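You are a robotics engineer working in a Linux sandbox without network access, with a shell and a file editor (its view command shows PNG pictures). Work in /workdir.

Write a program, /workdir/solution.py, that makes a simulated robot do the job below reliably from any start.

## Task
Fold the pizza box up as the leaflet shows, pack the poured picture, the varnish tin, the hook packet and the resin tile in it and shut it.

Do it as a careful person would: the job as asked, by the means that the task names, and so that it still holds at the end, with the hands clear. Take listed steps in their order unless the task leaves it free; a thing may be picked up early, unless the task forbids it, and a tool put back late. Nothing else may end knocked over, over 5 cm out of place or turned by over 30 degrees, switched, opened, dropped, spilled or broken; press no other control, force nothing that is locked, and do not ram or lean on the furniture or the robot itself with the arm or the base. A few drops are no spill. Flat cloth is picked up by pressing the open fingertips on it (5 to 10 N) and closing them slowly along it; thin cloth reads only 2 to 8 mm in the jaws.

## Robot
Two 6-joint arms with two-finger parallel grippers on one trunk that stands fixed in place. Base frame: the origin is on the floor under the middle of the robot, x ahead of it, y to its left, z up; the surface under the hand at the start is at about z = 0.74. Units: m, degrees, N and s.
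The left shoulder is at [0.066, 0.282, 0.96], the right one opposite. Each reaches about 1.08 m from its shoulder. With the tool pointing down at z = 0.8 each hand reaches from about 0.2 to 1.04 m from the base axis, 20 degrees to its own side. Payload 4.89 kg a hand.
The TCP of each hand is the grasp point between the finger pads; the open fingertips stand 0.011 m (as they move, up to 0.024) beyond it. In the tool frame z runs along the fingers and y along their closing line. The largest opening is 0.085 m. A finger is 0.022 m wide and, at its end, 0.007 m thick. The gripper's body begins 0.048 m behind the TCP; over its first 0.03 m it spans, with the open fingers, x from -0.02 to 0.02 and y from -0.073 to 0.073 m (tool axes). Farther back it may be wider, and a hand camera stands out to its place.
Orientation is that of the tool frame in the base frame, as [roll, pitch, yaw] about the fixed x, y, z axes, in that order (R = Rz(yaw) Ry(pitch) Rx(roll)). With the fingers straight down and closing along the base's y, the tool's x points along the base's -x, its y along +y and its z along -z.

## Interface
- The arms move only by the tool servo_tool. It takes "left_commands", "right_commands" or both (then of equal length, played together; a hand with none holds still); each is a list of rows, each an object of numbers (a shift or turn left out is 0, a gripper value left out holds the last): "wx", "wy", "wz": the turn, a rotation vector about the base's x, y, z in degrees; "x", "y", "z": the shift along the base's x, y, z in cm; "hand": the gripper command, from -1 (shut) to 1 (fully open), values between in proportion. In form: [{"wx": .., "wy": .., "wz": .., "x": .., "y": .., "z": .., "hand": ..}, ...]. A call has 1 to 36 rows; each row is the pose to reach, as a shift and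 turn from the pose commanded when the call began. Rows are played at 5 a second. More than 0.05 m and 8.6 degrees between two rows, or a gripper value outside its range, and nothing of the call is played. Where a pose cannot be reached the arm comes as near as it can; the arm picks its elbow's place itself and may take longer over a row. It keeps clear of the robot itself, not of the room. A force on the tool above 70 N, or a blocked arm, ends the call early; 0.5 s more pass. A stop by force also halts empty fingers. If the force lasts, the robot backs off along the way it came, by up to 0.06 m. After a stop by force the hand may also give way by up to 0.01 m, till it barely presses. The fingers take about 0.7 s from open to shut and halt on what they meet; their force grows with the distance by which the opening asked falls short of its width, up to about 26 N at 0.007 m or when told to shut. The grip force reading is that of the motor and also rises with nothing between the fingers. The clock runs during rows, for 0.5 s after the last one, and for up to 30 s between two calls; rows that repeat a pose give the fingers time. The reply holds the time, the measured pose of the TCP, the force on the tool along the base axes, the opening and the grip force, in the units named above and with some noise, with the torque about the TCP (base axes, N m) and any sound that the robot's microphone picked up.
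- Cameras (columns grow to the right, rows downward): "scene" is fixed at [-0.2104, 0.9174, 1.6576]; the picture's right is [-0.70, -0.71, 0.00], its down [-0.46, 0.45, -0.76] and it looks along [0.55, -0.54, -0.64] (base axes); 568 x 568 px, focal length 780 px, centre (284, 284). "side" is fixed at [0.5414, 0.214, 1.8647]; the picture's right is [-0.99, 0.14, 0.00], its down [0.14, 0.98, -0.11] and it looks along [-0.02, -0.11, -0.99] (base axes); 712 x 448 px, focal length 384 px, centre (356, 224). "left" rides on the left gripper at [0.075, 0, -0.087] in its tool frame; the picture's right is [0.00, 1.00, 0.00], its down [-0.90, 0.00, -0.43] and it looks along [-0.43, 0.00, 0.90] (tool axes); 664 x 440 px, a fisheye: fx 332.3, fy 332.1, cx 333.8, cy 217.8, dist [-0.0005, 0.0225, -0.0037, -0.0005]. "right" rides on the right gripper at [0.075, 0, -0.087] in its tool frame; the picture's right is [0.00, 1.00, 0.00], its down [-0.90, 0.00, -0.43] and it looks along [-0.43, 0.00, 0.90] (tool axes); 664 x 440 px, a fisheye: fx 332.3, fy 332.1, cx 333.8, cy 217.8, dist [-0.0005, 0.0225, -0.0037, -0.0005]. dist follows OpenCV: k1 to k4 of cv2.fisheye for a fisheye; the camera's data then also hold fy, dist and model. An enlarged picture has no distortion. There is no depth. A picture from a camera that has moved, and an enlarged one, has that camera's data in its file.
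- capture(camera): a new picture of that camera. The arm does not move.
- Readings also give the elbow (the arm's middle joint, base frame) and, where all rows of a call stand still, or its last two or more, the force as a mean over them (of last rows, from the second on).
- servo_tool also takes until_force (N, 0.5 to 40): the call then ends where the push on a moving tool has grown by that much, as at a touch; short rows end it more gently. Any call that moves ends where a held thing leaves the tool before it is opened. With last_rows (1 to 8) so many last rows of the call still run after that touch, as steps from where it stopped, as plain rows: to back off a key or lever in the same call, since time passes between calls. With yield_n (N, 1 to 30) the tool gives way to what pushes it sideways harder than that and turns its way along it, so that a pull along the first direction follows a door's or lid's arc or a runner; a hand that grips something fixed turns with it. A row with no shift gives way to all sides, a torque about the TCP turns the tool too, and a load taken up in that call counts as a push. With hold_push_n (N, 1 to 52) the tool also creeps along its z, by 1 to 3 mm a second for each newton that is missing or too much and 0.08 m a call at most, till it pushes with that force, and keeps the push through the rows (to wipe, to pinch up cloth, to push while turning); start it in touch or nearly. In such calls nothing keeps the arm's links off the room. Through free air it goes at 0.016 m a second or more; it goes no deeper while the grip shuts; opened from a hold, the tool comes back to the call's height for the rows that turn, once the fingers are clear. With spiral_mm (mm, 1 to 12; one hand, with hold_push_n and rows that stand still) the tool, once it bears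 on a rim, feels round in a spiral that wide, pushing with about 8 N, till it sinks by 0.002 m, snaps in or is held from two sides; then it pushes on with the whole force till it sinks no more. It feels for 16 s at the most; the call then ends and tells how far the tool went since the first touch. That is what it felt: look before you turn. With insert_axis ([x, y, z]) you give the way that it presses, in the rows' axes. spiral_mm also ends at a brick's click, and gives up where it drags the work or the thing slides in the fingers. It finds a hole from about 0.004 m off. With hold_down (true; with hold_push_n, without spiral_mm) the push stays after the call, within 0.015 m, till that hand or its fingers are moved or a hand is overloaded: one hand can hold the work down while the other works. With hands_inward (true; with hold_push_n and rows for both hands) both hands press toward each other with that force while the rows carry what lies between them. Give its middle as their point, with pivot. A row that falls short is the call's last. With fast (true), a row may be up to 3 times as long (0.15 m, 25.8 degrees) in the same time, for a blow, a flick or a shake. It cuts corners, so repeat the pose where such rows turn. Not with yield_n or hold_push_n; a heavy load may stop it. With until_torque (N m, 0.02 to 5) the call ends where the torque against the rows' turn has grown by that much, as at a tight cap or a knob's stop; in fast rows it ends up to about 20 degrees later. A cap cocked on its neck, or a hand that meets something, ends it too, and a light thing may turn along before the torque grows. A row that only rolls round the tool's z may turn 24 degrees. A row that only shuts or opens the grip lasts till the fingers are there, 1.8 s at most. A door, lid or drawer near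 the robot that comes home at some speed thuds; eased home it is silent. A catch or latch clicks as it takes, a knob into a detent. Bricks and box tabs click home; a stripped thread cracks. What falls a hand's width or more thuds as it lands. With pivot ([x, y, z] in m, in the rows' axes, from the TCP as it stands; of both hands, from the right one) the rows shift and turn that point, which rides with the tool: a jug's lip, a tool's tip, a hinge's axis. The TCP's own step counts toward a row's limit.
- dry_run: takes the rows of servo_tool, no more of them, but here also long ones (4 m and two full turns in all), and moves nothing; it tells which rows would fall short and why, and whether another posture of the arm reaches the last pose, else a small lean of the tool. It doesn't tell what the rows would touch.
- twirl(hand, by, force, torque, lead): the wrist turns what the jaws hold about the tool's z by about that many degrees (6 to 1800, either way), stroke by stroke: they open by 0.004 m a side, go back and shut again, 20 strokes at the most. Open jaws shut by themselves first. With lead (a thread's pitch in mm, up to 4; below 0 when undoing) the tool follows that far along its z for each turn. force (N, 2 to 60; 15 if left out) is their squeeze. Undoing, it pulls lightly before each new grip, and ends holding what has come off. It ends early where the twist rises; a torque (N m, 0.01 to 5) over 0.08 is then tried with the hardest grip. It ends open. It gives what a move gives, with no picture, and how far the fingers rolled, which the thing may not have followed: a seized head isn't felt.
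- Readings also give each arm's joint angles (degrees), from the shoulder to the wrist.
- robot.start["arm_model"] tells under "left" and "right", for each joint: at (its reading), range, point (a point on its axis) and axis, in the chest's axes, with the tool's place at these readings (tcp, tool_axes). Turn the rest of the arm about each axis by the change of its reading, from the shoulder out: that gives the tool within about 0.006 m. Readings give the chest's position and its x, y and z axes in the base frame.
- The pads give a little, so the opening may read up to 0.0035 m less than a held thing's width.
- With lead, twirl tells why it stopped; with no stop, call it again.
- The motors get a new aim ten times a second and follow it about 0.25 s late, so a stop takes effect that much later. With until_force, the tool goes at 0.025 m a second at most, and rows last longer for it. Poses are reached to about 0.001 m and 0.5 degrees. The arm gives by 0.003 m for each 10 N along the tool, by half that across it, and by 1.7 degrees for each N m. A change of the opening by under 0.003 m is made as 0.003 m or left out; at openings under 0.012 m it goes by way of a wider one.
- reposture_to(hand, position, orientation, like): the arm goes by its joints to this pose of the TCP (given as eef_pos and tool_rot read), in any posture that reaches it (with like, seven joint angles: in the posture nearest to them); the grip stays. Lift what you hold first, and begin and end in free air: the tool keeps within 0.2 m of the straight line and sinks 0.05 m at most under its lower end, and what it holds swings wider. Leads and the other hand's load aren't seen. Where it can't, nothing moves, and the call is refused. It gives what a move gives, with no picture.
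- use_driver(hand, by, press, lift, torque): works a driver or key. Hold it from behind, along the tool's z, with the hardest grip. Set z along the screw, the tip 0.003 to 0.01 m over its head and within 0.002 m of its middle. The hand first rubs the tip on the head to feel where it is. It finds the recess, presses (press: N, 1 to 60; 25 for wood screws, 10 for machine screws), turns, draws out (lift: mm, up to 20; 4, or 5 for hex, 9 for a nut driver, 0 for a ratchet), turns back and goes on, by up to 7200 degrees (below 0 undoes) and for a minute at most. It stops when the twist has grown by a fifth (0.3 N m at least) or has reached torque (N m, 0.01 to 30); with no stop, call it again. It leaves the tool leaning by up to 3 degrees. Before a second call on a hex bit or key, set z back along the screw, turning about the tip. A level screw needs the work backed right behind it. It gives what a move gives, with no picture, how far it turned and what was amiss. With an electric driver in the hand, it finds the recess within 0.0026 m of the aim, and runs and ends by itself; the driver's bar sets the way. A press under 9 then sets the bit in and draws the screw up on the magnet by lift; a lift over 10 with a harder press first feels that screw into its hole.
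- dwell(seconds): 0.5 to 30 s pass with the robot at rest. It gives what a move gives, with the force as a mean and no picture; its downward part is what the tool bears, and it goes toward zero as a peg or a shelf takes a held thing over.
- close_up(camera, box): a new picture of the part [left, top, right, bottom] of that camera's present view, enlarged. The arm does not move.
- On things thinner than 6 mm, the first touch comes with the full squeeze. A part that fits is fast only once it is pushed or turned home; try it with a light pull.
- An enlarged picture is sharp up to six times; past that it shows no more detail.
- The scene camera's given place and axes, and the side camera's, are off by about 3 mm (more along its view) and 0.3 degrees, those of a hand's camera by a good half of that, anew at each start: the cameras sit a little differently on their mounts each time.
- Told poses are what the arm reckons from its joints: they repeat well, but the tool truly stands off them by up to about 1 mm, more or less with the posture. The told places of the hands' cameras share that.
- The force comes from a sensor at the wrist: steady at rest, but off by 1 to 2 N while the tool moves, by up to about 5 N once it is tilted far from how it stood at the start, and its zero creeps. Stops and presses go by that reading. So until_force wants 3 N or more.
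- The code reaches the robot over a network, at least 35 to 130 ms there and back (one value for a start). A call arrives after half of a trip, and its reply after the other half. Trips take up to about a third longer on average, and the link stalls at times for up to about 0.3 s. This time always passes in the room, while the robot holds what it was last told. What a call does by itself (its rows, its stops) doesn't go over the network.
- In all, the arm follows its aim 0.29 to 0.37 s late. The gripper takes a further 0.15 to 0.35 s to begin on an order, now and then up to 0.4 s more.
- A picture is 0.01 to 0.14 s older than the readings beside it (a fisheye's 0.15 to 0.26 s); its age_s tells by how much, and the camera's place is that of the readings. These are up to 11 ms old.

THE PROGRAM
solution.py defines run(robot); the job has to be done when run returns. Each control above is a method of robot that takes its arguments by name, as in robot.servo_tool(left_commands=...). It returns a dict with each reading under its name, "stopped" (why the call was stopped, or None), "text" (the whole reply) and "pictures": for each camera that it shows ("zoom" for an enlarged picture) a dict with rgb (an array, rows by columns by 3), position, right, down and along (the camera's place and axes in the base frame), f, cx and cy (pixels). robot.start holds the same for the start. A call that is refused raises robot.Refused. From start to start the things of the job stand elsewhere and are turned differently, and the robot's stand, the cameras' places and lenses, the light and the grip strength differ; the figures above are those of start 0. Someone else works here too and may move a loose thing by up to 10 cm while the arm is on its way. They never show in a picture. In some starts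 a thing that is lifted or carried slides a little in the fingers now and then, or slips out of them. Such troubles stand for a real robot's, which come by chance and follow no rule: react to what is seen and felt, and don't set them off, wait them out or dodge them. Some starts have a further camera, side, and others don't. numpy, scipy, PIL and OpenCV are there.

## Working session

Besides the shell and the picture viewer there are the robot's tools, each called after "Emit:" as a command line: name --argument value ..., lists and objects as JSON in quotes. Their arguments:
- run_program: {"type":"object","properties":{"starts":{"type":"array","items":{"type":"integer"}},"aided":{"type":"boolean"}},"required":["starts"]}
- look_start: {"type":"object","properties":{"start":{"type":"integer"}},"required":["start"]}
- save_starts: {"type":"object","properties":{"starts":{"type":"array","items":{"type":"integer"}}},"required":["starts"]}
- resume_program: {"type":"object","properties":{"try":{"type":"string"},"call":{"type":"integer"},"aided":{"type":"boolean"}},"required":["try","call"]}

Start 0 reads:
clock: 0.0
left_eef_pos: [0.5309, 0.3083, 0.992]
left_tool_rot: [179.9, 0.0, 180.0]
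left_force: [0.0, 0.0, 0.0]
left_ft_torque: [0.0, 0.0, 0.0]
left_grip_width: 0.0852
left_grip_force: 0.0
left_joint angles: [-2.7, 0.4, 0.0, 112.2, 112.7, 90.1, -2.7]
left_elbow: [0.0638, 0.4131, 1.3849]
right_eef_pos: [0.5455, -0.1266, 1.0573]
right_tool_rot: [-179.9, -0.1, -179.9]
right_force: [0.0, 0.0, 0.0]
right_ft_torque: [0.0, 0.0, 0.0]
right_grip_width: 0.0852
right_grip_force: 0.0
right_joint angles: [17.5, 9.2, 0.0, 92.6, 101.7, 90.0, 17.4]
right_elbow: [0.123, -0.393, 1.3802]
chest position: [0.0001, 0.0, 0.9601]
chest axes: [[1.0, 0.0, 0.0], [0.0, 1.0, 0.0], [0.0, 0.0, 1.0]]
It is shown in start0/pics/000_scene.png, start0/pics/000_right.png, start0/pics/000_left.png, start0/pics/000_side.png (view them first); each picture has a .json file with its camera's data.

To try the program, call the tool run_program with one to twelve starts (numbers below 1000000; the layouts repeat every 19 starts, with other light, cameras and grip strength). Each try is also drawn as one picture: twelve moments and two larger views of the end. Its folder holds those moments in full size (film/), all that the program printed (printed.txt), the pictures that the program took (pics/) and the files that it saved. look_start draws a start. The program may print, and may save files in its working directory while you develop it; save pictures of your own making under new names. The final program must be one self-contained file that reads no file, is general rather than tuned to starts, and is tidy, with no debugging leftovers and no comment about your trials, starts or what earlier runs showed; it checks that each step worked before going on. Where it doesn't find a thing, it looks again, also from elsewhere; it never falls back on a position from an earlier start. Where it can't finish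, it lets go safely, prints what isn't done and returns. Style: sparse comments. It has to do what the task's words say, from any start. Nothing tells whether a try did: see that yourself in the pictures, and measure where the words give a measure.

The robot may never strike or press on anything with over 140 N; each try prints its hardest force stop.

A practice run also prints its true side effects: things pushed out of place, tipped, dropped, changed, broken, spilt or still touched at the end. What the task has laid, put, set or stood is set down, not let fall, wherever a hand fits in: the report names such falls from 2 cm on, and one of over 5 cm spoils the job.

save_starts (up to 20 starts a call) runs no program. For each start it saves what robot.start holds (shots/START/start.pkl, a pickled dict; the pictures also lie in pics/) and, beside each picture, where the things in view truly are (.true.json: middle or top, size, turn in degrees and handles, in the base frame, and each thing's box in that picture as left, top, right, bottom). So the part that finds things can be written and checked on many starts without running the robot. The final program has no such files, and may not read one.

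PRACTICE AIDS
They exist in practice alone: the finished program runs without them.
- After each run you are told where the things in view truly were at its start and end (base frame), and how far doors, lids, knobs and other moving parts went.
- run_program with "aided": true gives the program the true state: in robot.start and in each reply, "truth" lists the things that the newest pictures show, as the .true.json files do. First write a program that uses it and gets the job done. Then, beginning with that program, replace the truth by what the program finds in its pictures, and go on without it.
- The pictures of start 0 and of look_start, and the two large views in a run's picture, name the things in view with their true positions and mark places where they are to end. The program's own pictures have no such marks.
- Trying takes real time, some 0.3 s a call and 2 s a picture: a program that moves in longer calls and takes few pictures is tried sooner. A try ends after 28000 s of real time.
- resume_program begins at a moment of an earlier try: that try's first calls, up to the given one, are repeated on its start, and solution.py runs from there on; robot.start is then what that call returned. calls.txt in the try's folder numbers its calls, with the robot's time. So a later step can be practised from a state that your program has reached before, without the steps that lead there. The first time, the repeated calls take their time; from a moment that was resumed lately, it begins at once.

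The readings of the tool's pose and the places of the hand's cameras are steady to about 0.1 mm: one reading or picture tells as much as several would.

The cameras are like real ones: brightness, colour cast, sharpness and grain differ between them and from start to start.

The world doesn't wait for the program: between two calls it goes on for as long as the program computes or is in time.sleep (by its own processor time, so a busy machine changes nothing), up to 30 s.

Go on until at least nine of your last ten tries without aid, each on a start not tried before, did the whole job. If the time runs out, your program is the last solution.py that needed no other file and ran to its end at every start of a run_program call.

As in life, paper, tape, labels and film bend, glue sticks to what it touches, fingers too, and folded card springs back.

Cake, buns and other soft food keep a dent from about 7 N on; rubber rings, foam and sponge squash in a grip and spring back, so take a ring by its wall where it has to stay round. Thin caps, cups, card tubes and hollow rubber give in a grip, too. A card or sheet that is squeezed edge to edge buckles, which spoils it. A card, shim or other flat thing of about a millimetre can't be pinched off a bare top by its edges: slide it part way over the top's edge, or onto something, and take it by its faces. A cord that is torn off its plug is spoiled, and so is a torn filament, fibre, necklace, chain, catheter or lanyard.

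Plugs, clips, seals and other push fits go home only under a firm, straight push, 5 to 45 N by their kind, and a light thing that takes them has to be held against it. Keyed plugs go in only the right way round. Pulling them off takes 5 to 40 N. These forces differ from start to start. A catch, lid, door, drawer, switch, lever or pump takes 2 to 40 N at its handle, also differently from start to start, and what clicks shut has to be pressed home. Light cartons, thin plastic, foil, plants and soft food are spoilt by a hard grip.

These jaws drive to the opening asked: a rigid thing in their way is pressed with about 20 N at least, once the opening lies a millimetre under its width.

```bash
cd /workdir; ls -laR . | head -50; for f in start0/pics/*.json; do echo $f; cat $f; echo; done; nproc; free -g; python3 -V
```

```text
.:
total 16
drwxr-xr-x  4 agent agent 4096 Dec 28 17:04 .
drwxr-xr-x 22 root  root  4096 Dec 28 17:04 ..
drwxr-xr-x  2 agent agent 4096 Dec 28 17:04 pics
drwxr-xr-x  3 agent agent 4096 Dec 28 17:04 start0

./pics:
total 8
drwxr-xr-x 2 agent agent 4096 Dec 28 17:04 .
drwxr-xr-x 4 agent agent 4096 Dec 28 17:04 ..

./start0:
total 12
drwxr-xr-x 3 agent agent 4096 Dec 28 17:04 .
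drwxr-xr-x 4 agent agent 4096 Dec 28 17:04 ..
drwxr-xr-x 2 agent agent 4096 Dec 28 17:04 pics

./start0/pics:
total 1768
drwxr-xr-x 2 agent agent   4096 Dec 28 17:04 .
drwxr-xr-x 3 agent agent   4096 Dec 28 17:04 ..
-rw-r--r-- 1 agent agent    272 Jan  1  1970 000_left.json
-rw-r--r-- 1 agent agent 403784 Jan  1  1970 000_left.png
-rw-r--r-- 1 agent agent    274 Jan  1  1970 000_right.json
-rw-r--r-- 1 agent agent 373594 Jan  1  1970 000_right.png
-rw-r--r-- 1 agent agent    200 Jan  1  1970 000_scene.json
-rw-r--r-- 1 agent agent 482219 Jan  1  1970 000_scene.png
-rw-r--r-- 1 agent agent    197 Jan  1  1970 000_side.json
-rw-r--r-- 1 agent agent 518480 Jan  1  1970 000_side.png
start0/pics/000_left.json
{"position": [0.4556, 0.3093, 1.0787], "right": [0.0029, 1.0, 0.0025], "down": [0.9024, -0.0037, 0.4309], "along": [0.4309, 0.001, -0.9024], "f": 332.3, "cx": 333.8, "cy": 217.8, "fy": 332.1, "dist": [-0.0005, 0.0225, -0.0037, -0.0005], "model": "fisheye", "age_s": 0.226}
start0/pics/000_right.json
{"position": [0.4704, -0.126, 1.1446], "right": [0.001, 1.0, -0.0011], "down": [0.9032, -0.0004, 0.4293], "along": [0.4293, -0.0015, -0.9032], "f": 332.3, "cx": 333.8, "cy": 217.8, "fy": 332.1, "dist": [-0.0005, 0.0225, -0.0037, -0.0005], "model": "fisheye", "age_s": 0.174}
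start0/pics/000_scene.json
{"position": [-0.2104, 0.9174, 1.6576], "right": [-0.7006, -0.7136, 0.0], "down": [-0.4599, 0.4515, -0.7646], "along": [0.5456, -0.5357, -0.6445], "f": 780.3, "cx": 284.0, "cy": 284.0, "age_s": 0.117}
start0/pics/000_side.json
{"position": [0.5414, 0.214, 1.8647], "right": [-0.9895, 0.1445, 0.0], "down": [0.1437, 0.9837, -0.1084], "along": [-0.0157, -0.1073, -0.9941], "f": 384.4, "cx": 356.0, "cy": 224.0, "age_s": 0.116}
2
               total        used        free      shared  buff/cache   available
Mem:               3           0           3           0           0           3
Swap:              0           0           0
Python 3.13.15
```

View /workdir/start0/pics/000_scene.png

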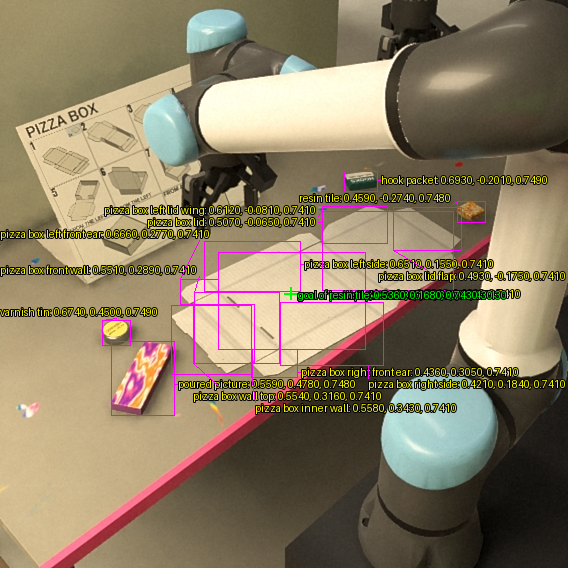

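View /workdir/start0/pics/000_right.png

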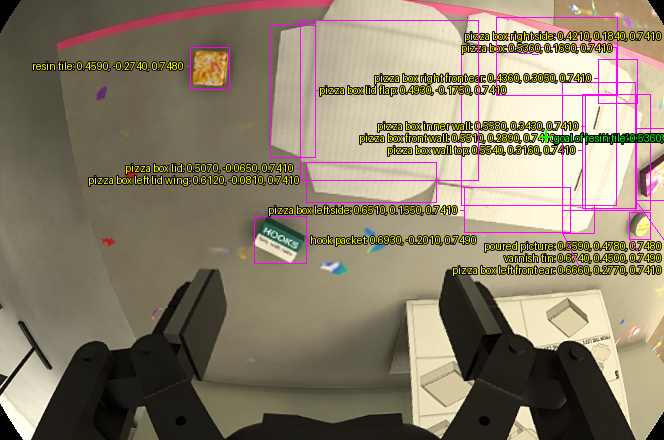

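View /workdir/start0/pics/000_left.png

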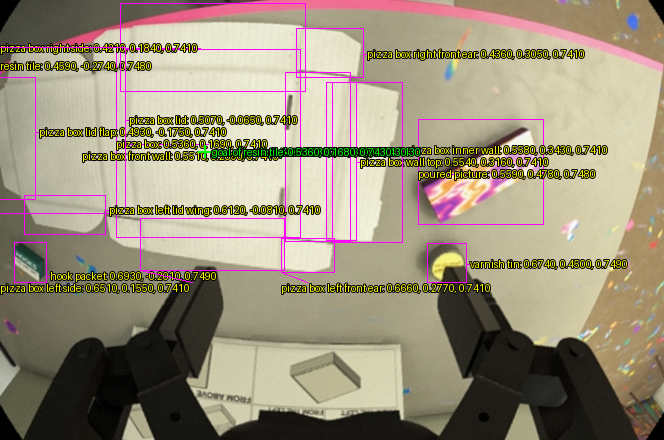

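View /workdir/start0/pics/000_side.png

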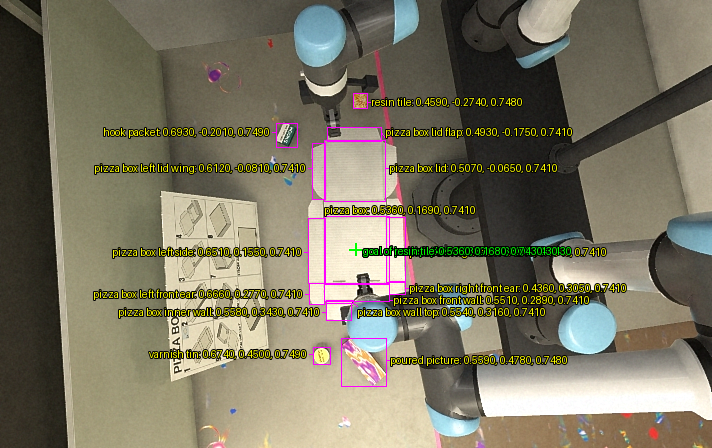

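Emit:
save_starts --starts '[0,1,2,3,4,5,6,7,8,9,10,11,12,13,14,15,16,17,18]'

```text
shots/0: start.pkl, pics/000_scene.true.json, pics/000_right.true.json, pics/000_left.true.json, pics/000_side.true.json
shots/1: start.pkl, pics/000_scene.true.json, pics/000_right.true.json, pics/000_left.true.json, pics/000_side.true.json
shots/2: start.pkl, pics/000_scene.true.json, pics/000_right.true.json, pics/000_left.true.json, pics/000_side.true.json
shots/3: start.pkl, pics/000_scene.true.json, pics/000_right.true.json, pics/000_left.true.json, pics/000_side.true.json
shots/4: start.pkl, pics/000_scene.true.json, pics/000_right.true.json, pics/000_left.true.json, pics/000_side.true.json
shots/5: start.pkl, pics/000_scene.true.json, pics/000_right.true.json, pics/000_left.true.json, pics/000_side.true.json
shots/6: start.pkl, pics/000_scene.true.json, pics/000_right.true.json, pics/000_left.true.json, pics/000_side.true.json
shots/7: start.pkl, pics/000_scene.true.json, pics/000_right.true.json, pics/000_left.true.json, pics/000_side.true.json
shots/8: start.pkl, pics/000_scene.true.json, pics/000_right.true.json, pics/000_left.true.json, pics/000_side.true.json
shots/9: start.pkl, pics/000_scene.true.json, pics/000_right.true.json, pics/000_left.true.json, pics/000_side.true.json
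shots/10: start.pkl, pics/000_scene.true.json, pics/000_right.true.json, pics/000_left.true.json, pics/000_side.true.json
shots/11: start.pkl, pics/000_scene.true.json, pics/000_right.true.json, pics/000_left.true.json, pics/000_side.true.json
shots/12: start.pkl, pics/000_scene.true.json, pics/000_right.true.json, pics/000_left.true.json, pics/000_side.true.json
shots/13: start.pkl, pics/000_scene.true.json, pics/000_right.true.json, pics/000_left.true.json, pics/000_side.true.json
shots/14: start.pkl, pics/000_scene.true.json, pics/000_right.true.json, pics/000_left.true.json, pics/000_side.true.json
shots/15: start.pkl, pics/000_scene.true.json, pics/000_right.true.json, pics/000_left.true.json, pics/000_side.true.json
shots/16: start.pkl, pics/000_scene.true.json, pics/000_right.true.json, pics/000_left.true.json, pics/000_side.true.json
shots/17: start.pkl, pics/000_scene.true.json, pics/000_right.true.json, pics/000_left.true.json, pics/000_side.true.json
shots/18: start.pkl, pics/000_scene.true.json, pics/000_right.true.json, pics/000_left.true.json, pics/000_side.true.json
```

```bash
cd /workdir; ls -R shots/0; cat shots/0/pics/000_side.true.json; echo; python3 -c "
import pickle
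d=pickle.load(open('shots/0/start.pkl','rb'))
for k,v in d.items():
    if k=='pictures':
        for c,p in v.items(): print(c,{a:(b if a!='rgb' else b.shape) for a,b in p.items()})
    else: print(k,':',v)
"
```

```text
shots/0:
pics
start.pkl

shots/0/pics:
000_left.json
000_left.png
000_left.true.json
000_right.json
000_right.png
000_right.true.json
000_scene.json
000_scene.png
000_scene.true.json
000_side.json
000_side.png
000_side.true.json
{"time_s": 0.0, "things": [{"name": "pizza box", "centre": [0.536, 0.169, 0.741], "size": [0.183, 0.193, 0.003], "yaw": 173.0, "tilt": 0, "foot_top_z": [0.74, 0.743], "box": [324, 216, 389, 284]}, {"name": "poured picture", "centre": [0.559, 0.478, 0.748], "size": [0.05, 0.14, 0.017], "yaw": -149.0, "tilt": 0, "foot_top_z": [0.74, 0.757], "box": [341, 338, 386, 386]}, {"name": "pizza box inside", "top": [0.536, 0.168, 0.743], "size": [0.156, 0.156], "yaw": 173.0}, {"name": "varnish tin", "centre": [0.674, 0.45, 0.749], "size": [0.046, 0.046, 0.018], "yaw": -86.0, "tilt": 0, "foot_top_z": [0.74, 0.758], "box": [313, 347, 330, 364]}, {"name": "hook packet", "centre": [0.693, -0.201, 0.749], "size": [0.06, 0.04, 0.018], "yaw": 59.0, "tilt": 0, "foot_top_z": [0.74, 0.758], "box": [276, 123, 297, 147]}, {"name": "resin tile", "centre": [0.459, -0.274, 0.748], "size": [0.042, 0.042, 0.016], "yaw": -9.0, "tilt": 0, "foot_top_z": [0.74, 0.756], "box": [353, 93, 367, 108]}, {"name": "pizza box wall top", "centre": [0.554, 0.316, 0.741], "moves": "turns", "axis": [0.99, -0.12, 0.0], "pivot": [0.554, 0.313, 0.741], "now": -0.0, "shut_open": [90.0, 0.0], "box": [326, 300, 353, 303]}, {"name": "pizza box front wall", "centre": [0.551, 0.289, 0.741], "moves": "turns", "axis": [0.99, -0.12, 0.0], "pivot": [0.548, 0.265, 0.741], "now": -0.0, "shut_open":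 [90.0, 0.0], "box": [324, 283, 389, 301]}, {"name": "pizza box inner wall", "centre": [0.558, 0.343, 0.741], "handles": [[0.56, 0.359, 0.741]], "moves": "turns", "axis": [0.99, -0.12, 0.0], "pivot": [0.555, 0.32, 0.741], "now": 0.0, "shut_open": [90.0, 0.0], "box": [326, 303, 351, 320]}, {"name": "pizza box right front ear", "centre": [0.436, 0.305, 0.741], "handles": [[0.444, 0.327, 0.741]], "moves": "turns", "axis": [0.99, -0.12, 0.0], "pivot": [0.432, 0.276, 0.741], "now": -0.0, "shut_open": [90.0, 0.0], "box": [389, 281, 405, 294]}, {"name": "pizza box left front ear", "centre": [0.666, 0.277, 0.741], "handles": [[0.659, 0.3, 0.741]], "moves": "turns", "axis": [0.99, -0.12, 0.0], "pivot": [0.663, 0.247, 0.741], "now": -0.0, "shut_open": [90.0, 0.0], "box": [309, 283, 324, 304]}, {"name": "pizza box right side", "centre": [0.421, 0.184, 0.741], "moves": "turns", "axis": [0.12, 0.99, 0.0], "pivot": [0.445, 0.181, 0.741], "now": 0.0, "shut_open": [90.0, 0.0], "box": [386, 217, 405, 282]}, {"name": "pizza box left side", "centre": [0.651, 0.155, 0.741], "moves": "turns", "axis": [-0.12, -0.99, 0.0], "pivot": [0.627, 0.158, 0.741], "now": 0.0, "shut_open": [90.0, 0.0], "box": [308, 218, 325, 283]}, {"name": "pizza box lid flap", "centre": [0.493, -0.175, 0.741], "handles": [[0.492, -0.188, 0.741]], "moves": "turns", "axis": [-0.99, 0.12, 0.0], "pivot": [0.496, -0.156, 0.741], "now": 0.0, "shut_open": [90.0, 0.0], "box": [327, 127, 381, 141]}, {"name": "pizza box lid", "centre": [0.507, -0.065, 0.741], "moves": "turns", "axis": [-0.99, 0.12, 0.0], "pivot": [0.518, 0.026, 0.741], "now": 0.0, "shut_open": [90.0, 0.0], "box": [324, 140, 385, 201]}, {"name": "pizza box left lid wing", "centre": [0.612, -0.081, 0.741], "handles": [[0.623, -0.094, 0.741]], "moves": "turns", "axis":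 [-0.12, -0.99, 0.0], "pivot": [0.593, -0.076, 0.741], "now": 0.0, "shut_open": [90.0, 0.0], "box": [312, 143, 325, 199]}]}
stopped : None
text : clock: 0.0
left_eef_pos: [0.5309, 0.3083, 0.992]
left_tool_rot: [179.9, 0.0, 180.0]
left_force: [0.0, 0.0, 0.0]
left_ft_torque: [0.0, 0.0, 0.0]
left_grip_width: 0.0852
left_grip_force: 0.0
left_joint angles: [-2.7, 0.4, 0.0, 112.2, 112.7, 90.1, -2.7]
left_elbow: [0.0638, 0.4131, 1.3849]
right_eef_pos: [0.5455, -0.1266, 1.0573]
right_tool_rot: [-179.9, -0.1, -179.9]
right_force: [0.0, 0.0, 0.0]
right_ft_torque: [0.0, 0.0, 0.0]
right_grip_width: 0.0852
right_grip_force: 0.0
right_joint angles: [17.5, 9.2, 0.0, 92.6, 101.7, 90.0, 17.4]
right_elbow: [0.123, -0.393, 1.3802]
chest position: [0.0001, 0.0, 0.9601]
chest axes: [[1.0, 0.0, 0.0], [0.0, 1.0, 0.0], [0.0, 0.0, 1.0]]
clock : 0.0
left_eef_pos : [0.5309, 0.3083, 0.992]
left_tool_rot : [179.9, 0.0, 180.0]
left_force : [0.0, 0.0, 0.0]
left_ft_torque : [0.0, 0.0, 0.0]
left_grip_width : 0.0852
left_grip_force : 0.0
left_joint angles : [-2.7, 0.4, 0.0, 112.2, 112.7, 90.1, -2.7]
left_elbow : [0.0638, 0.4131, 1.3849]
right_eef_pos : [0.5455, -0.1266, 1.0573]
right_tool_rot : [-179.9, -0.1, -179.9]
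right_force : [0.0, 0.0, 0.0]
right_ft_torque : [0.0, 0.0, 0.0]
right_grip_width : 0.0852
right_grip_force : 0.0
right_joint angles : [17.5, 9.2, 0.0, 92.6, 101.7, 90.0, 17.4]
right_elbow : [0.123, -0.393, 1.3802]
chest position : [0.0001, 0.0, 0.9601]
chest axes : [[1.0, 0.0, 0.0], [0.0, 1.0, 0.0], [0.0, 0.0, 1.0]]
scene {'position': array([-0.2104,  0.9174,  1.6576]), 'right': array([-0.7006, -0.7136,  0.    ]), 'down': array([-0.4599,  0.4515, -0.7646]), 'along': array([ 0.5456, -0.5357, -0.6445]), 'f': 780.3, 'cx': 284.0, 'cy': 284.0, 'age_s': 0.117, 'rgb': (568, 568, 3)}
right {'position': array([ 0.4704, -0.126 ,  1.1446]), 'right': array([ 0.001 ,  1.    , -0.0011]), 'down': array([ 9.032e-01, -4.000e-04,  4.293e-01]), 'along': array([ 0.4293, -0.0015, -0.9032]), 'f': 332.3, 'cx': 333.8, 'cy': 217.8, 'fy': 332.1, 'dist': array([-0.0005,  0.0225, -0.0037, -0.0005]), 'model': 'fisheye', 'age_s': 0.174, 'rgb': (440, 664, 3)}
left {'position': array([0.4556, 0.3093, 1.0787]), 'right': array([0.0029, 1.    , 0.0025]), 'down': array([ 0.9024, -0.0037,  0.4309]), 'along': array([ 0.4309,  0.001 , -0.9024]), 'f': 332.3, 'cx': 333.8, 'cy': 217.8, 'fy': 332.1, 'dist': array([-0.0005,  0.0225, -0.0037, -0.0005]), 'model': 'fisheye', 'age_s': 0.226, 'rgb': (440, 664, 3)}
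side {'position': array([0.5414, 0.214 , 1.8647]), 'right': array([-0.9895,  0.1445,  0.    ]), 'down': array([ 0.1437,  0.9837, -0.1084]), 'along': array([-0.0157, -0.1073, -0.9941]), 'f': 384.4, 'cx': 356.0, 'cy': 224.0, 'age_s': 0.116, 'rgb': (448, 712, 3)}
arm_model : {'left': {'at': [-2.65, 0.44, 0.0, 112.21, 112.67, 90.12, -2.67], 'range': [[-170.0, 170.0], [-95.0, 112.0], [0.0, 0.0], [2.0, 164.0], [-66.0, 273.0], [-170.0, 170.0], [-175.0, 175.0]], 'point': [[0.06, 0.42, 0.0], [0.0664, 0.2821, 0.0], [0.0664, 0.2821, 0.0], [0.0636, 0.4132, 0.425], [0.425, 0.4299, 0.274], [0.4309, 0.3031, 0.274], [0.5308, 0.3079, 0.174]], 'axis': [[0.0, 0.0, -1.0], [-0.0463, 0.9989, 0.0], [0.0, 0.0, 0.0], [-0.0463, 0.9989, 0.0], [0.0463, -0.9989, 0.0], [0.9989, 0.0463, 0.0003], [-0.0002, -0.0021, 1.0]], 'slides': [False, False, False, False, False, False, False], 'tcp': [0.5308, 0.3082, 0.032], 'tool_axes': [[-1.0, 0.0002, -0.0002], [0.0002, 1.0, 0.0021], [0.0002, 0.0021, -1.0]]}, 'right': {'at': [17.51, 9.21, 0.0, 92.55, 101.65, 90.04, 17.43], 'range': [[-170.0, 170.0], [-95.0, 112.0], [0.0, 0.0], [2.0, 164.0], [-66.0, 273.0], [-170.0, 170.0], [-175.0, 175.0]], 'point': [[0.06, -0.42, 0.0], [0.0185, -0.2884, 0.0], [0.0185, -0.2884, 0.0], [0.1228, -0.3929, 0.4195], [0.4888, -0.2774, 0.3396], [0.4505, -0.1563, 0.3396], [0.5457, -0.1263, 0.2394]], 'axis': [[0.0, 0.0, 1.0], [-0.3009, 0.9537, 0.0], [0.0, 0.0, 0.0], [-0.3009, 0.9537, 0.0], [0.3009, -0.9537, 0.0], [-0.9537, -0.3009, 0.002], [-0.0017, -0.0013, -1.0]], 'slides': [False, False, False, False, False, False, False], 'tcp': [0.5455, -0.1265, 0.0973], 'tool_axes': [[-1.0, -0.0015, 0.0017], [-0.0015, 1.0, -0.0013], [-0.0017, -0.0013, -1.0]]}}
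```

```bash
cd /workdir; python3 -c "
import json,glob,pickle
for s in range(19):
    T={}
    for f in glob.glob(f'shots/{s}/pics/*.true.json'):
        for t in json.load(open(f))['things']: T[t['name']]=t
    d=pickle.load(open(f'shots/{s}/start.pkl','rb'))
    print('==',s,d['chest position'],d['left_eef_pos'],d['right_eef_pos'],[k for k in d if k in('side','scene')], d['scene']['position'],d.get('side',{}).get('position'))
    for n in ['pizza box','pizza box inside','poured picture','varnish tin','hook packet','resin tile']:
        t=T.get(n)
        if t: print('  ',n,t.get('centre',t.get('top')),t['size'],t['yaw'])
    print('  ',[n[10:] for n in T if n.startswith('pizza box ')], [n for n in T if not n.startswith('pizza box')])
"

```

```text
Traceback (most recent call last):
  File "<string>", line 8, in <module>
    print('==',s,d['chest position'],d['left_eef_pos'],d['right_eef_pos'],[k for k in d if k in('side','scene')], d['scene']['position'],d.get('side',{}).get('position'))
                                                                                                                  ~^^^^^^^^^
KeyError: 'scene'
```

```bash
cd /workdir; mkdir -p v; python3 -c "
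from PIL import Image
import glob
for cam,cols in [('scene',4),('side',3),('left',3),('right',3)]:
    ims=[Image.open(f'shots/{s}/pics/000_{cam}.png') for s in range(19) if glob.glob(f'shots/{s}/pics/000_{cam}.png')]
    print(cam,[i.size for i in ims])
    w,h=ims[0].size
    for part in range(2):
        sub=ims[part*12:(part+1)*12]
        rows=(len(sub)+cols-1)//cols
        M=Image.new('RGB',(w*cols,h*rows))
        for i,im in enumerate(sub): M.paste(im.resize((w,h)),((i%cols)*w,(i//cols)*h))
        M.save(f'v/{cam}_{part}.jpg',quality=88)
"

```

```text
scene [(568, 568), (568, 568), (568, 568), (568, 568), (568, 568), (568, 568), (568, 568), (568, 568), (568, 568), (568, 568), (568, 568), (568, 568), (568, 568), (568, 568), (568, 568), (568, 568), (568, 568), (568, 568), (568, 568)]
side [(712, 448), (712, 448), (712, 448), (712, 448), (712, 448), (712, 448), (712, 448), (712, 448), (712, 448), (712, 448), (712, 448), (712, 448), (712, 448), (712, 448), (712, 448), (712, 448), (712, 448), (712, 448), (712, 448)]
left [(664, 440), (664, 440), (664, 440), (664, 440), (664, 440), (664, 440), (664, 440), (664, 440), (664, 440), (664, 440), (664, 440), (664, 440), (664, 440), (664, 440), (664, 440), (664, 440), (664, 440), (664, 440), (664, 440)]
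right [(664, 440), (664, 440), (664, 440), (664, 440), (664, 440), (664, 440), (664, 440), (664, 440), (664, 440), (664, 440), (664, 440), (664, 440), (664, 440), (664, 440), (664, 440), (664, 440), (664, 440), (664, 440), (664, 440)]
```

```bash
cd /workdir; python3 -c "
import json,glob,pickle
for s in range(19):
    T={}
    for f in glob.glob(f'shots/{s}/pics/*.true.json'):
        for t in json.load(open(f))['things']: T[t['name']]=t
    d=pickle.load(open(f'shots/{s}/start.pkl','rb'))
    P=d['pictures']
    print('==',s,d['chest position'],d['left_eef_pos'],d['right_eef_pos'],list(P), P['scene']['position'],P.get('side',{}).get('position'))
    for n in ['pizza box','pizza box inside','poured picture','varnish tin','hook packet','resin tile']:
        t=T.get(n)
        if t: print('  ',n,t.get('centre',t.get('top')),t['size'],t['yaw'])
    print('  ',[n[10:] for n in T if n.startswith('pizza box ')], [n for n in T if not n.startswith('pizza box')][4:])
"

```

```text
== 0 [0.0001, 0.0, 0.9601] [0.5309, 0.3083, 0.992] [0.5455, -0.1266, 1.0573] ['scene', 'right', 'left', 'side'] [-0.2104  0.9174  1.6576] [0.5414 0.214  1.8647]
   pizza box [0.536, 0.169, 0.741] [0.183, 0.193, 0.003] 173.0
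   pizza box inside [0.536, 0.168, 0.743] [0.156, 0.156] 173.0
   poured picture [0.559, 0.478, 0.748] [0.05, 0.14, 0.017] -149.0
   varnish tin [0.674, 0.45, 0.749] [0.046, 0.046, 0.018] -86.0
   hook packet [0.693, -0.201, 0.749] [0.06, 0.04, 0.018] 59.0
   resin tile [0.459, -0.274, 0.748] [0.042, 0.042, 0.016] -9.0
   ['inside', 'wall top', 'front wall', 'inner wall', 'right front ear', 'left front ear', 'right side', 'left side', 'lid flap', 'lid', 'left lid wing'] []
== 1 [-0.0002, -0.0, 0.96] [0.5971, 0.3386, 1.0393] [0.5837, -0.2777, 1.0727] ['scene', 'right', 'left', 'side'] [ 0.8446 -0.5723  1.5448] [0.4297 0.0066 1.7962]
   pizza box [0.572, 0.042, 0.741] [0.183, 0.193, 0.003] -168.0
   pizza box inside [0.573, 0.04, 0.743] [0.156, 0.156] -168.0
   poured picture [0.689, 0.344, 0.748] [0.05, 0.14, 0.017] -72.0
   varnish tin [0.551, 0.335, 0.749] [0.046, 0.046, 0.018] 110.0
   hook packet [0.447, -0.361, 0.749] [0.06, 0.04, 0.018] 35.0
   resin tile [0.711, -0.352, 0.748] [0.042, 0.042, 0.016] -10.0
   ['inside', 'inner wall', 'lid flap', 'wall top', 'left front ear', 'right lid wing', 'lid', 'front wall', 'left lid wing', 'back wall', 'right back ear'] []
== 2 [0.0001, -0.0001, 0.96] [0.6301, 0.4218, 1.0292] [0.6551, -0.2293, 1.0336] ['scene', 'right', 'left', 'side'] [1.0536 0.7191 1.5413] [0.5808 0.1668 1.8355]
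   pizza box [0.754, 0.126, 0.741] [0.183, 0.193, 0.003] -180.0
   pizza box inside [0.754, 0.124, 0.743] [0.156, 0.156] -180.0
   poured picture [0.709, 0.497, 0.748] [0.05, 0.14, 0.017] 111.0
   varnish tin [0.681, 0.389, 0.749] [0.046, 0.046, 0.018] 101.0
   hook packet [0.781, -0.316, 0.749] [0.06, 0.04, 0.018] 19.0
   resin tile [0.954, -0.25, 0.748] [0.042, 0.042, 0.016] 139.0
   ['inside', 'lid flap', 'right lid wing', 'lid', 'inner wall', 'right front ear', 'wall top', 'front wall', 'right back ear', 'left lid wing', 'back wall'] []
== 3 [-0.0, -0.0001, 0.9597] [0.5535, 0.2159, 1.0597] [0.6936, -0.3699, 0.9963] ['scene', 'right', 'left', 'side'] [0.0645 1.7452 2.2435] [ 0.2393 -0.0323  1.8948]
   pizza box [0.616, -0.046, 0.741] [0.183, 0.193, 0.003] -21.0
   pizza box inside [0.617, -0.044, 0.743] [0.156, 0.156] -21.0
   poured picture [0.546, 0.368, 0.748] [0.05, 0.14, 0.017] -71.0
   varnish tin [0.489, 0.203, 0.749] [0.046, 0.046, 0.018] -123.0
   hook packet [0.47, -0.244, 0.749] [0.06, 0.04, 0.018] 25.0
   resin tile [0.861, -0.472, 0.748] [0.042, 0.042, 0.016] 10.0
   ['inside', 'right front ear', 'left lid wing', 'inner wall', 'left back ear', 'wall top', 'front wall', 'lid', 'back wall', 'lid flap', 'right side'] []
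== 4 [0.0, 0.0, 0.9599] [0.5212, 0.2066, 1.0654] [0.6733, -0.276, 1.0044] ['scene', 'right', 'left', 'side'] [ 0.0682 -0.6888  1.4059] [ 0.2611 -0.0255  1.8461]
   pizza box [0.666, -0.006, 0.741] [0.183, 0.193, 0.003] 17.0
   pizza box inside [0.665, -0.004, 0.743] [0.156, 0.156] 17.0
   poured picture [0.814, 0.379, 0.748] [0.05, 0.14, 0.017] 52.0
   varnish tin [0.633, 0.422, 0.749] [0.046, 0.046, 0.018] 141.0
   hook packet [0.836, -0.385, 0.749] [0.06, 0.04, 0.018] -179.0
   resin tile [0.529, -0.441, 0.748] [0.042, 0.042, 0.016] -131.0
   ['inside', 'inner wall', 'wall top', 'left front ear', 'front wall', 'left lid wing', 'lid', 'lid flap', 'left back ear', 'right front ear', 'back wall'] []
== 5 [0.0, 0.0, 0.9599] [0.6895, 0.3267, 1.0611] [0.5164, -0.2176, 1.0713] ['scene', 'right', 'left', 'side'] [ 1.0643 -0.9169  1.7571] [0.3405 0.1097 1.8634]
   pizza box [0.577, 0.109, 0.741] [0.183, 0.193, 0.003] 174.0
   pizza box inside [0.577, 0.108, 0.743] [0.156, 0.156] 174.0
   poured picture [0.69, 0.365, 0.748] [0.05, 0.14, 0.017] 101.0
   varnish tin [0.593, 0.456, 0.749] [0.046, 0.046, 0.018] -92.0
   hook packet [0.553, -0.47, 0.749] [0.06, 0.04, 0.018] -22.0
   resin tile [0.595, -0.384, 0.748] [0.042, 0.042, 0.016] -131.0
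   ['inside', 'lid flap', 'inner wall', 'left front ear', 'wall top', 'lid', 'front wall', 'right lid wing', 'left lid wing', 'back wall', 'left side'] []
== 6 [0.0, -0.0001, 0.9601] [0.6595, 0.2483, 1.0599] [0.5963, -0.3595, 1.0187] ['scene', 'right', 'left', 'side'] [0.875  0.6682 1.4709] [ 0.3531 -0.0625  1.8136]
   pizza box [0.709, -0.025, 0.741] [0.183, 0.193, 0.003] 160.0
   pizza box inside [0.708, -0.027, 0.743] [0.156, 0.156] 160.0
   poured picture [0.681, 0.353, 0.748] [0.05, 0.14, 0.017] 142.0
   varnish tin [0.563, 0.153, 0.749] [0.046, 0.046, 0.018] 24.0
   hook packet [0.607, -0.462, 0.749] [0.06, 0.04, 0.018] 178.0
   resin tile [0.736, -0.397, 0.748] [0.042, 0.042, 0.016] -114.0
   ['inside', 'lid flap', 'lid', 'left lid wing', 'right lid wing', 'right front ear', 'inner wall', 'wall top', 'back wall', 'front wall', 'left back ear'] []
== 7 [-0.0001, 0.0001, 0.96] [0.6794, 0.1758, 1.001] [0.592, -0.3406, 1.0341] ['scene', 'right', 'left', 'side'] [ 0.826  -0.6281  1.6966] [ 0.2875 -0.1651  1.8445]
   pizza box [0.677, 0.012, 0.741] [0.183, 0.193, 0.003] 170.0
   pizza box inside [0.677, 0.01, 0.743] [0.156, 0.156] 170.0
   poured picture [0.855, 0.376, 0.748] [0.05, 0.14, 0.017] -75.0
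   varnish tin [0.791, 0.25, 0.749] [0.046, 0.046, 0.018] -159.0
   hook packet [0.844, -0.407, 0.749] [0.06, 0.04, 0.018] 61.0
   resin tile [0.562, -0.493, 0.748] [0.042, 0.042, 0.016] -101.0
   ['inside', 'inner wall', 'wall top', 'front wall', 'right front ear', 'lid flap', 'left front ear', 'right side', 'lid', 'right lid wing', 'left side'] []
== 8 [-0.0001, -0.0001, 0.96] [0.5421, 0.2635, 1.0195] [0.5353, -0.1672, 1.002] ['scene', 'right', 'left', 'side'] [ 0.5841 -0.7519  1.5721] [ 0.371  -0.4359  2.1713]
   pizza box [0.783, 0.093, 0.741] [0.183, 0.193, 0.003] -172.0
   pizza box inside [0.783, 0.091, 0.743] [0.156, 0.156] -172.0
   poured picture [0.701, 0.454, 0.748] [0.05, 0.14, 0.017] -35.0
   varnish tin [0.603, 0.339, 0.749] [0.046, 0.046, 0.018] 92.0
   hook packet [0.873, -0.357, 0.749] [0.06, 0.04, 0.018] -51.0
   resin tile [0.666, -0.449, 0.748] [0.042, 0.042, 0.016] -134.0
   ['inside', 'right front ear', 'right lid wing', 'right back ear', 'inner wall', 'wall top', 'right side', 'front wall', 'lid', 'back wall', 'lid flap'] []
== 9 [0.0003, 0.0001, 0.9601] [0.5243, 0.1975, 1.037] [0.5513, -0.2332, 0.9934] ['scene', 'right', 'left', 'side'] [ 0.8324 -0.696   1.5958] [ 0.3296 -0.0197  1.8722]
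   pizza box [0.565, -0.011, 0.741] [0.183, 0.193, 0.003] 176.0
   pizza box inside [0.565, -0.012, 0.743] [0.156, 0.156] 176.0
   poured picture [0.769, 0.338, 0.748] [0.05, 0.14, 0.017] 116.0
   varnish tin [0.494, 0.254, 0.749] [0.046, 0.046, 0.018] 10.0
   hook packet [0.838, -0.316, 0.749] [0.06, 0.04, 0.018] 7.0
   resin tile [0.507, -0.445, 0.748] [0.042, 0.042, 0.016] -145.0
   ['inside', 'lid', 'back wall', 'left lid wing', 'right lid wing', 'lid flap', 'left back ear', 'right back ear', 'inner wall', 'wall top', 'front wall'] []
== 10 [0.0, -0.0, 0.9601] [0.661, 0.2086, 1.0417] [0.5284, -0.3527, 1.0076] ['scene', 'right', 'left', 'side'] [ 0.4404 -0.8302  1.4397] [ 0.3072 -0.1665  2.1349]
   pizza box [0.727, -0.042, 0.741] [0.183, 0.193, 0.003] -169.0
   pizza box inside [0.727, -0.044, 0.743] [0.156, 0.156] -169.0
   poured picture [0.888, 0.25, 0.748] [0.05, 0.14, 0.017] -120.0
   varnish tin [0.685, 0.256, 0.749] [0.046, 0.046, 0.018] -22.0
   hook packet [0.917, -0.485, 0.749] [0.06, 0.04, 0.018] -19.0
   resin tile [0.73, -0.478, 0.748] [0.042, 0.042, 0.016] 67.0
   ['inside', 'right lid wing', 'inner wall', 'wall top', 'front wall', 'right back ear', 'right front ear', 'left front ear', 'lid', 'lid flap', 'back wall'] []
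== 11 [0.0001, 0.0001, 0.9603] [0.6255, 0.3327, 0.994] [0.6697, -0.2673, 1.0583] ['scene', 'right', 'left', 'side'] [0.1751 0.5072 1.6587] [ 0.4287 -0.132   1.8789]
   pizza box [0.677, 0.055, 0.741] [0.183, 0.193, 0.003] -160.0
   pizza box inside [0.678, 0.053, 0.743] [0.156, 0.156] -160.0
   poured picture [0.707, 0.425, 0.748] [0.05, 0.14, 0.017] -95.0
   varnish tin [0.464, 0.164, 0.749] [0.046, 0.046, 0.018] 124.0
   hook packet [0.574, -0.323, 0.749] [0.06, 0.04, 0.018] -3.0
   resin tile [0.559, -0.437, 0.748] [0.042, 0.042, 0.016] -169.0
   ['inside', 'inner wall', 'wall top', 'front wall', 'left front ear', 'right lid wing', 'right front ear', 'lid flap', 'lid', 'right back ear', 'back wall'] []
== 12 [0.0003, -0.0002, 0.96] [0.525, 0.1971, 1.0784] [0.6612, -0.3446, 1.0186] ['scene', 'right', 'left', 'side'] [0.2571 0.768  1.5186] [0.3196 0.0843 1.8976]
   pizza box [0.636, 0.018, 0.741] [0.183, 0.193, 0.003] 149.0
   pizza box inside [0.636, 0.016, 0.743] [0.156, 0.156] 149.0
   poured picture [0.694, 0.407, 0.748] [0.05, 0.14, 0.017] -167.0
   varnish tin [0.56, 0.235, 0.749] [0.046, 0.046, 0.018] 115.0
   hook packet [0.898, -0.411, 0.749] [0.06, 0.04, 0.018] -38.0
   resin tile [0.887, -0.314, 0.748] [0.042, 0.042, 0.016] 135.0
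   ['inside', 'left lid wing', 'left back ear', 'right front ear', 'lid flap', 'lid', 'right side', 'front wall', 'back wall', 'wall top', 'inner wall'] []
== 13 [-0.0, -0.0, 0.96] [0.5274, 0.1896, 1.07] [0.6397, -0.3147, 0.9936] ['scene', 'right', 'left', 'side'] [0.8246 0.6822 1.6168] [0.0602 0.9425 2.2367]
   pizza box [0.809, 0.137, 0.741] [0.183, 0.193, 0.003] 178.0
   pizza box inside [0.808, 0.135, 0.743] [0.156, 0.156] 178.0
   poured picture [0.971, 0.376, 0.748] [0.05, 0.14, 0.017] -167.0
   varnish tin [0.608, 0.026, 0.749] [0.046, 0.046, 0.018] 155.0
   hook packet [0.601, -0.324, 0.749] [0.06, 0.04, 0.018] -146.0
   resin tile [0.833, -0.429, 0.748] [0.042, 0.042, 0.016] -16.0
   ['inside', 'lid flap', 'right lid wing', 'lid', 'right side', 'right front ear', 'right back ear', 'left lid wing', 'front wall', 'wall top', 'back wall'] []
== 14 [0.0, -0.0, 0.9599] [0.6055, 0.3402, 1.0147] [0.5237, -0.1989, 1.0584] ['scene', 'right', 'left', 'side'] [ 0.5794 -0.7483  1.4094] [0.1648 0.2822 2.1286]
   pizza box [0.679, 0.044, 0.741] [0.183, 0.193, 0.003] 170.0
   pizza box inside [0.679, 0.042, 0.743] [0.156, 0.156] 170.0
   poured picture [0.623, 0.524, 0.748] [0.05, 0.14, 0.017] 112.0
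   varnish tin [0.854, 0.461, 0.749] [0.046, 0.046, 0.018] 46.0
   hook packet [0.524, -0.363, 0.749] [0.06, 0.04, 0.018] -123.0
   resin tile [0.859, -0.207, 0.748] [0.042, 0.042, 0.016] 161.0
   ['inside', 'right front ear', 'inner wall', 'right lid wing', 'wall top', 'lid', 'front wall', 'lid flap', 'right back ear', 'back wall', 'left lid wing'] []
== 15 [-0.0002, -0.0, 0.9601] [0.6186, 0.4181, 0.9875] [0.5444, -0.1359, 1.0662] ['scene', 'right', 'left', 'side'] [0.1459 0.4926 1.6847] [ 0.3392 -0.149   1.8087]
   pizza box [0.589, 0.156, 0.741] [0.183, 0.193, 0.003] 154.0
   pizza box inside [0.588, 0.154, 0.743] [0.156, 0.156] 154.0
   poured picture [0.781, 0.41, 0.748] [0.05, 0.14, 0.017] 39.0
   varnish tin [0.528, 0.501, 0.749] [0.046, 0.046, 0.018] 38.0
   hook packet [0.665, -0.277, 0.749] [0.06, 0.04, 0.018] -90.0
   resin tile [0.857, -0.244, 0.748] [0.042, 0.042, 0.016] -6.0
   ['inside', 'inner wall', 'right front ear', 'wall top', 'front wall', 'left lid wing', 'lid', 'lid flap', 'left front ear', 'right side', 'left back ear'] []
== 16 [-0.0001, 0.0, 0.9599] [0.5946, 0.3431, 1.0339] [0.6431, -0.2144, 1.0351] ['scene', 'right', 'left', 'side'] [0.7547 0.6382 1.629 ] [0.4012 0.0285 1.8578]
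   pizza box [0.676, 0.068, 0.741] [0.183, 0.193, 0.003] 178.0
   pizza box inside [0.676, 0.067, 0.743] [0.156, 0.156] 178.0
   poured picture [0.747, 0.437, 0.748] [0.05, 0.14, 0.017] -102.0
   varnish tin [0.609, 0.4, 0.749] [0.046, 0.046, 0.018] -152.0
   hook packet [0.86, -0.256, 0.749] [0.06, 0.04, 0.018] 78.0
   resin tile [0.539, -0.411, 0.748] [0.042, 0.042, 0.016] -135.0
   ['inside', 'lid', 'lid flap', 'right lid wing', 'inner wall', 'left lid wing', 'right front ear', 'wall top', 'back wall', 'front wall', 'right back ear'] []
== 17 [-0.0001, 0.0001, 0.96] [0.5298, 0.1834, 1.0585] [0.6144, -0.3092, 1.0443] ['scene', 'right', 'left', 'side'] [0.975  0.9224 1.728 ] [0.4239 0.0758 1.8447]
   pizza box [0.603, 0.037, 0.741] [0.183, 0.193, 0.003] 179.0
   pizza box inside [0.603, 0.035, 0.743] [0.156, 0.156] 179.0
   poured picture [0.695, 0.361, 0.748] [0.05, 0.14, 0.017] 106.0
   varnish tin [0.559, 0.364, 0.749] [0.046, 0.046, 0.018] 84.0
   hook packet [0.685, -0.449, 0.749] [0.06, 0.04, 0.018] 170.0
   resin tile [0.825, -0.36, 0.748] [0.042, 0.042, 0.016] 44.0
   ['inside', 'lid flap', 'right front ear', 'lid', 'wall top', 'front wall', 'inner wall', 'left lid wing', 'right lid wing', 'right side', 'left front ear'] []
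== 18 [-0.0, 0.0001, 0.9599] [0.5619, 0.3428, 1.0655] [0.6495, -0.126, 0.9923] ['scene', 'right', 'left', 'side'] [0.9522 1.0283 1.7944] [0.3324 0.0208 1.9031]
   pizza box [0.655, 0.112, 0.741] [0.183, 0.193, 0.003] 164.0
   pizza box inside [0.654, 0.111, 0.743] [0.156, 0.156] 164.0
   poured picture [0.703, 0.408, 0.748] [0.05, 0.14, 0.017] -66.0
   varnish tin [0.498, 0.529, 0.749] [0.046, 0.046, 0.018] 29.0
   hook packet [0.735, -0.311, 0.749] [0.06, 0.04, 0.018] -138.0
   resin tile [0.665, -0.389, 0.748] [0.042, 0.042, 0.016] -82.0
   ['inside', 'left lid wing', 'lid', 'left back ear', 'back wall', 'lid flap', 'right lid wing', 'right back ear', 'right front ear', 'left side', 'inner wall'] []
```

View /workdir/v/scene_0.jpg

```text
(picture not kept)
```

View /workdir/v/side_0.jpg

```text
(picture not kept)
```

```bash
cd /workdir; cat > geo.py <<'E'
import json,glob,numpy as np
from collections import defaultdict
D=defaultdict(lambda:defaultdict(list))
for s in range(19):
    T={}
    for f in glob.glob(f'shots/{s}/pics/*.true.json'):
        for t in json.load(open(f))['things']: T[t['name']]=t
    b=T['pizza box']; 
    # refine yaw from lid flap centre
    c=np.array(b['centre']); 
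    v=np.array(T['pizza box lid flap']['centre'])-c
    a=np.arctan2(v[1],v[0])-np.pi/2
    R=np.array([[np.cos(a),-np.sin(a),0],[np.sin(a),np.cos(a),0],[0,0,1]])
    for n,t in T.items():
        if 'pivot' in t:
            D[n]['c'].append(R.T@(np.array(t['centre'])-c))
            D[n]['p'].append(R.T@(np.array(t['pivot'])-c))
            D[n]['a'].append(R.T@(np.array(t['axis'])))
            D[n]['so'].append(t['shut_open']); D[n]['now'].append([t['now']])
            if 'handles' in t: D[n]['h'].append(R.T@(np.array(t['handles'][0])-c))
np.set_printoptions(precision=4,suppress=True)
for n,d in sorted(D.items()):
    print(n,len(d['c']),{k:np.mean(v,0) for k,v in d.items()})
E
python3 geo.py
cat > solution.py <<'E'
import numpy as np
def run(robot):
    r=robot.capture(camera='scene')
    print(r['text'])
    r=robot.close_up(camera='scene',box=[240,50,480,290])
    r=robot.close_up(camera='scene',box=[250,60,370,180])
    r=robot.close_up(camera='scene',box=[350,90,470,210])
    r=robot.close_up(camera='scene',box=[240,130,360,250])
    r=robot.close_up(camera='scene',box=[320,160,440,280])
    print(r['text'], r.keys())
    print({k:v for k,v in r['pictures']['zoom'].items() if k!='rgb'}, r['pictures']['zoom']['rgb'].shape)
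    print(robot.start['truth'])
E
```

```text
pizza box back wall 15 {'c': array([0.0001, 0.1209, 0.    ]), 'p': array([0.    , 0.0966, 0.    ]), 'a': array([ 1.0011, -0.0006,  0.    ]), 'so': array([90.,  0.]), 'now': array([0.])}
pizza box front wall 18 {'c': array([-0.0001, -0.1206,  0.    ]), 'p': array([-0.    , -0.0964,  0.    ]), 'a': array([-1.0013,  0.0002,  0.    ]), 'so': array([90.,  0.]), 'now': array([0.])}
pizza box inner wall 18 {'c': array([-0.0001, -0.1752,  0.    ]), 'p': array([-0.    , -0.1513,  0.    ]), 'a': array([-1.0011,  0.0002,  0.    ]), 'so': array([90.,  0.]), 'now': array([0.]), 'h': array([-0.0001, -0.1906,  0.0001])}
pizza box left back ear 7 {'c': array([-0.1156,  0.1202,  0.    ]), 'p': array([-0.1163,  0.0931,  0.    ]), 'a': array([ 1.0008, -0.0022,  0.    ]), 'so': array([90.,  0.]), 'now': array([0.]), 'h': array([-0.1057,  0.1407,  0.    ])}
pizza box left front ear 9 {'c': array([-0.1157, -0.1223,  0.    ]), 'p': array([-0.1165, -0.0932,  0.    ]), 'a': array([-1.0006, -0.0004,  0.    ]), 'so': array([90.,  0.]), 'now': array([0.]), 'h': array([-0.1059, -0.145 ,  0.    ])}
pizza box left lid wing 15 {'c': array([-0.1059,  0.2395,  0.    ]), 'p': array([-0.0869,  0.2364,  0.    ]), 'a': array([0.0007, 1.0012, 0.    ]), 'so': array([90.,  0.]), 'now': array([0.]), 'h': array([-0.119 ,  0.2506,  0.    ])}
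pizza box left side 4 {'c': array([-0.1156, -0.0001,  0.    ]), 'p': array([-0.0914, -0.0001,  0.    ]), 'a': array([-0.0001,  1.001 ,  0.    ]), 'so': array([90.,  0.]), 'now': array([0.])}
pizza box lid 19 {'c': array([0.0001, 0.2364, 0.    ]), 'p': array([-0.0001,  0.1446,  0.    ]), 'a': array([ 1.0011, -0.0003,  0.    ]), 'so': array([90.,  0.]), 'now': array([0.])}
pizza box lid flap 19 {'c': array([0.    , 0.3472, 0.    ]), 'p': array([-0.    ,  0.3277,  0.    ]), 'a': array([ 1.0011, -0.0003,  0.    ]), 'so': array([90.,  0.]), 'now': array([0.]), 'h': array([0.    , 0.3596, 0.    ])}
pizza box right back ear 10 {'c': array([0.1156, 0.1203, 0.    ]), 'p': array([0.1165, 0.0933, 0.    ]), 'a': array([ 1.0007, -0.0003,  0.    ]), 'so': array([90.,  0.]), 'now': array([0.]), 'h': array([0.1113, 0.1408, 0.    ])}
pizza box right front ear 16 {'c': array([ 0.1157, -0.1223,  0.    ]), 'p': array([ 0.1162, -0.0932,  0.    ]), 'a': array([-1.0005,  0.0001,  0.    ]), 'so': array([90.,  0.]), 'now': array([0.]), 'h': array([ 0.1113, -0.1451,  0.    ])}
pizza box right lid wing 14 {'c': array([0.1058, 0.2397, 0.    ]), 'p': array([0.0871, 0.2364, 0.    ]), 'a': array([-0.0005, -1.0012,  0.    ]), 'so': array([90.,  0.]), 'now': array([0.]), 'h': array([0.119 , 0.2503, 0.    ])}
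pizza box right side 8 {'c': array([0.1158, 0.    , 0.    ]), 'p': array([0.0917, 0.0001, 0.    ]), 'a': array([ 0.0005, -1.0017,  0.    ]), 'so': array([90.,  0.]), 'now': array([0.])}
pizza box wall top 18 {'c': array([-0.0001, -0.148 ,  0.    ]), 'p': array([-0.    , -0.1446,  0.    ]), 'a': array([-1.0013,  0.0002,  0.    ]), 'so': array([90.,  0.]), 'now': array([0.])}
```

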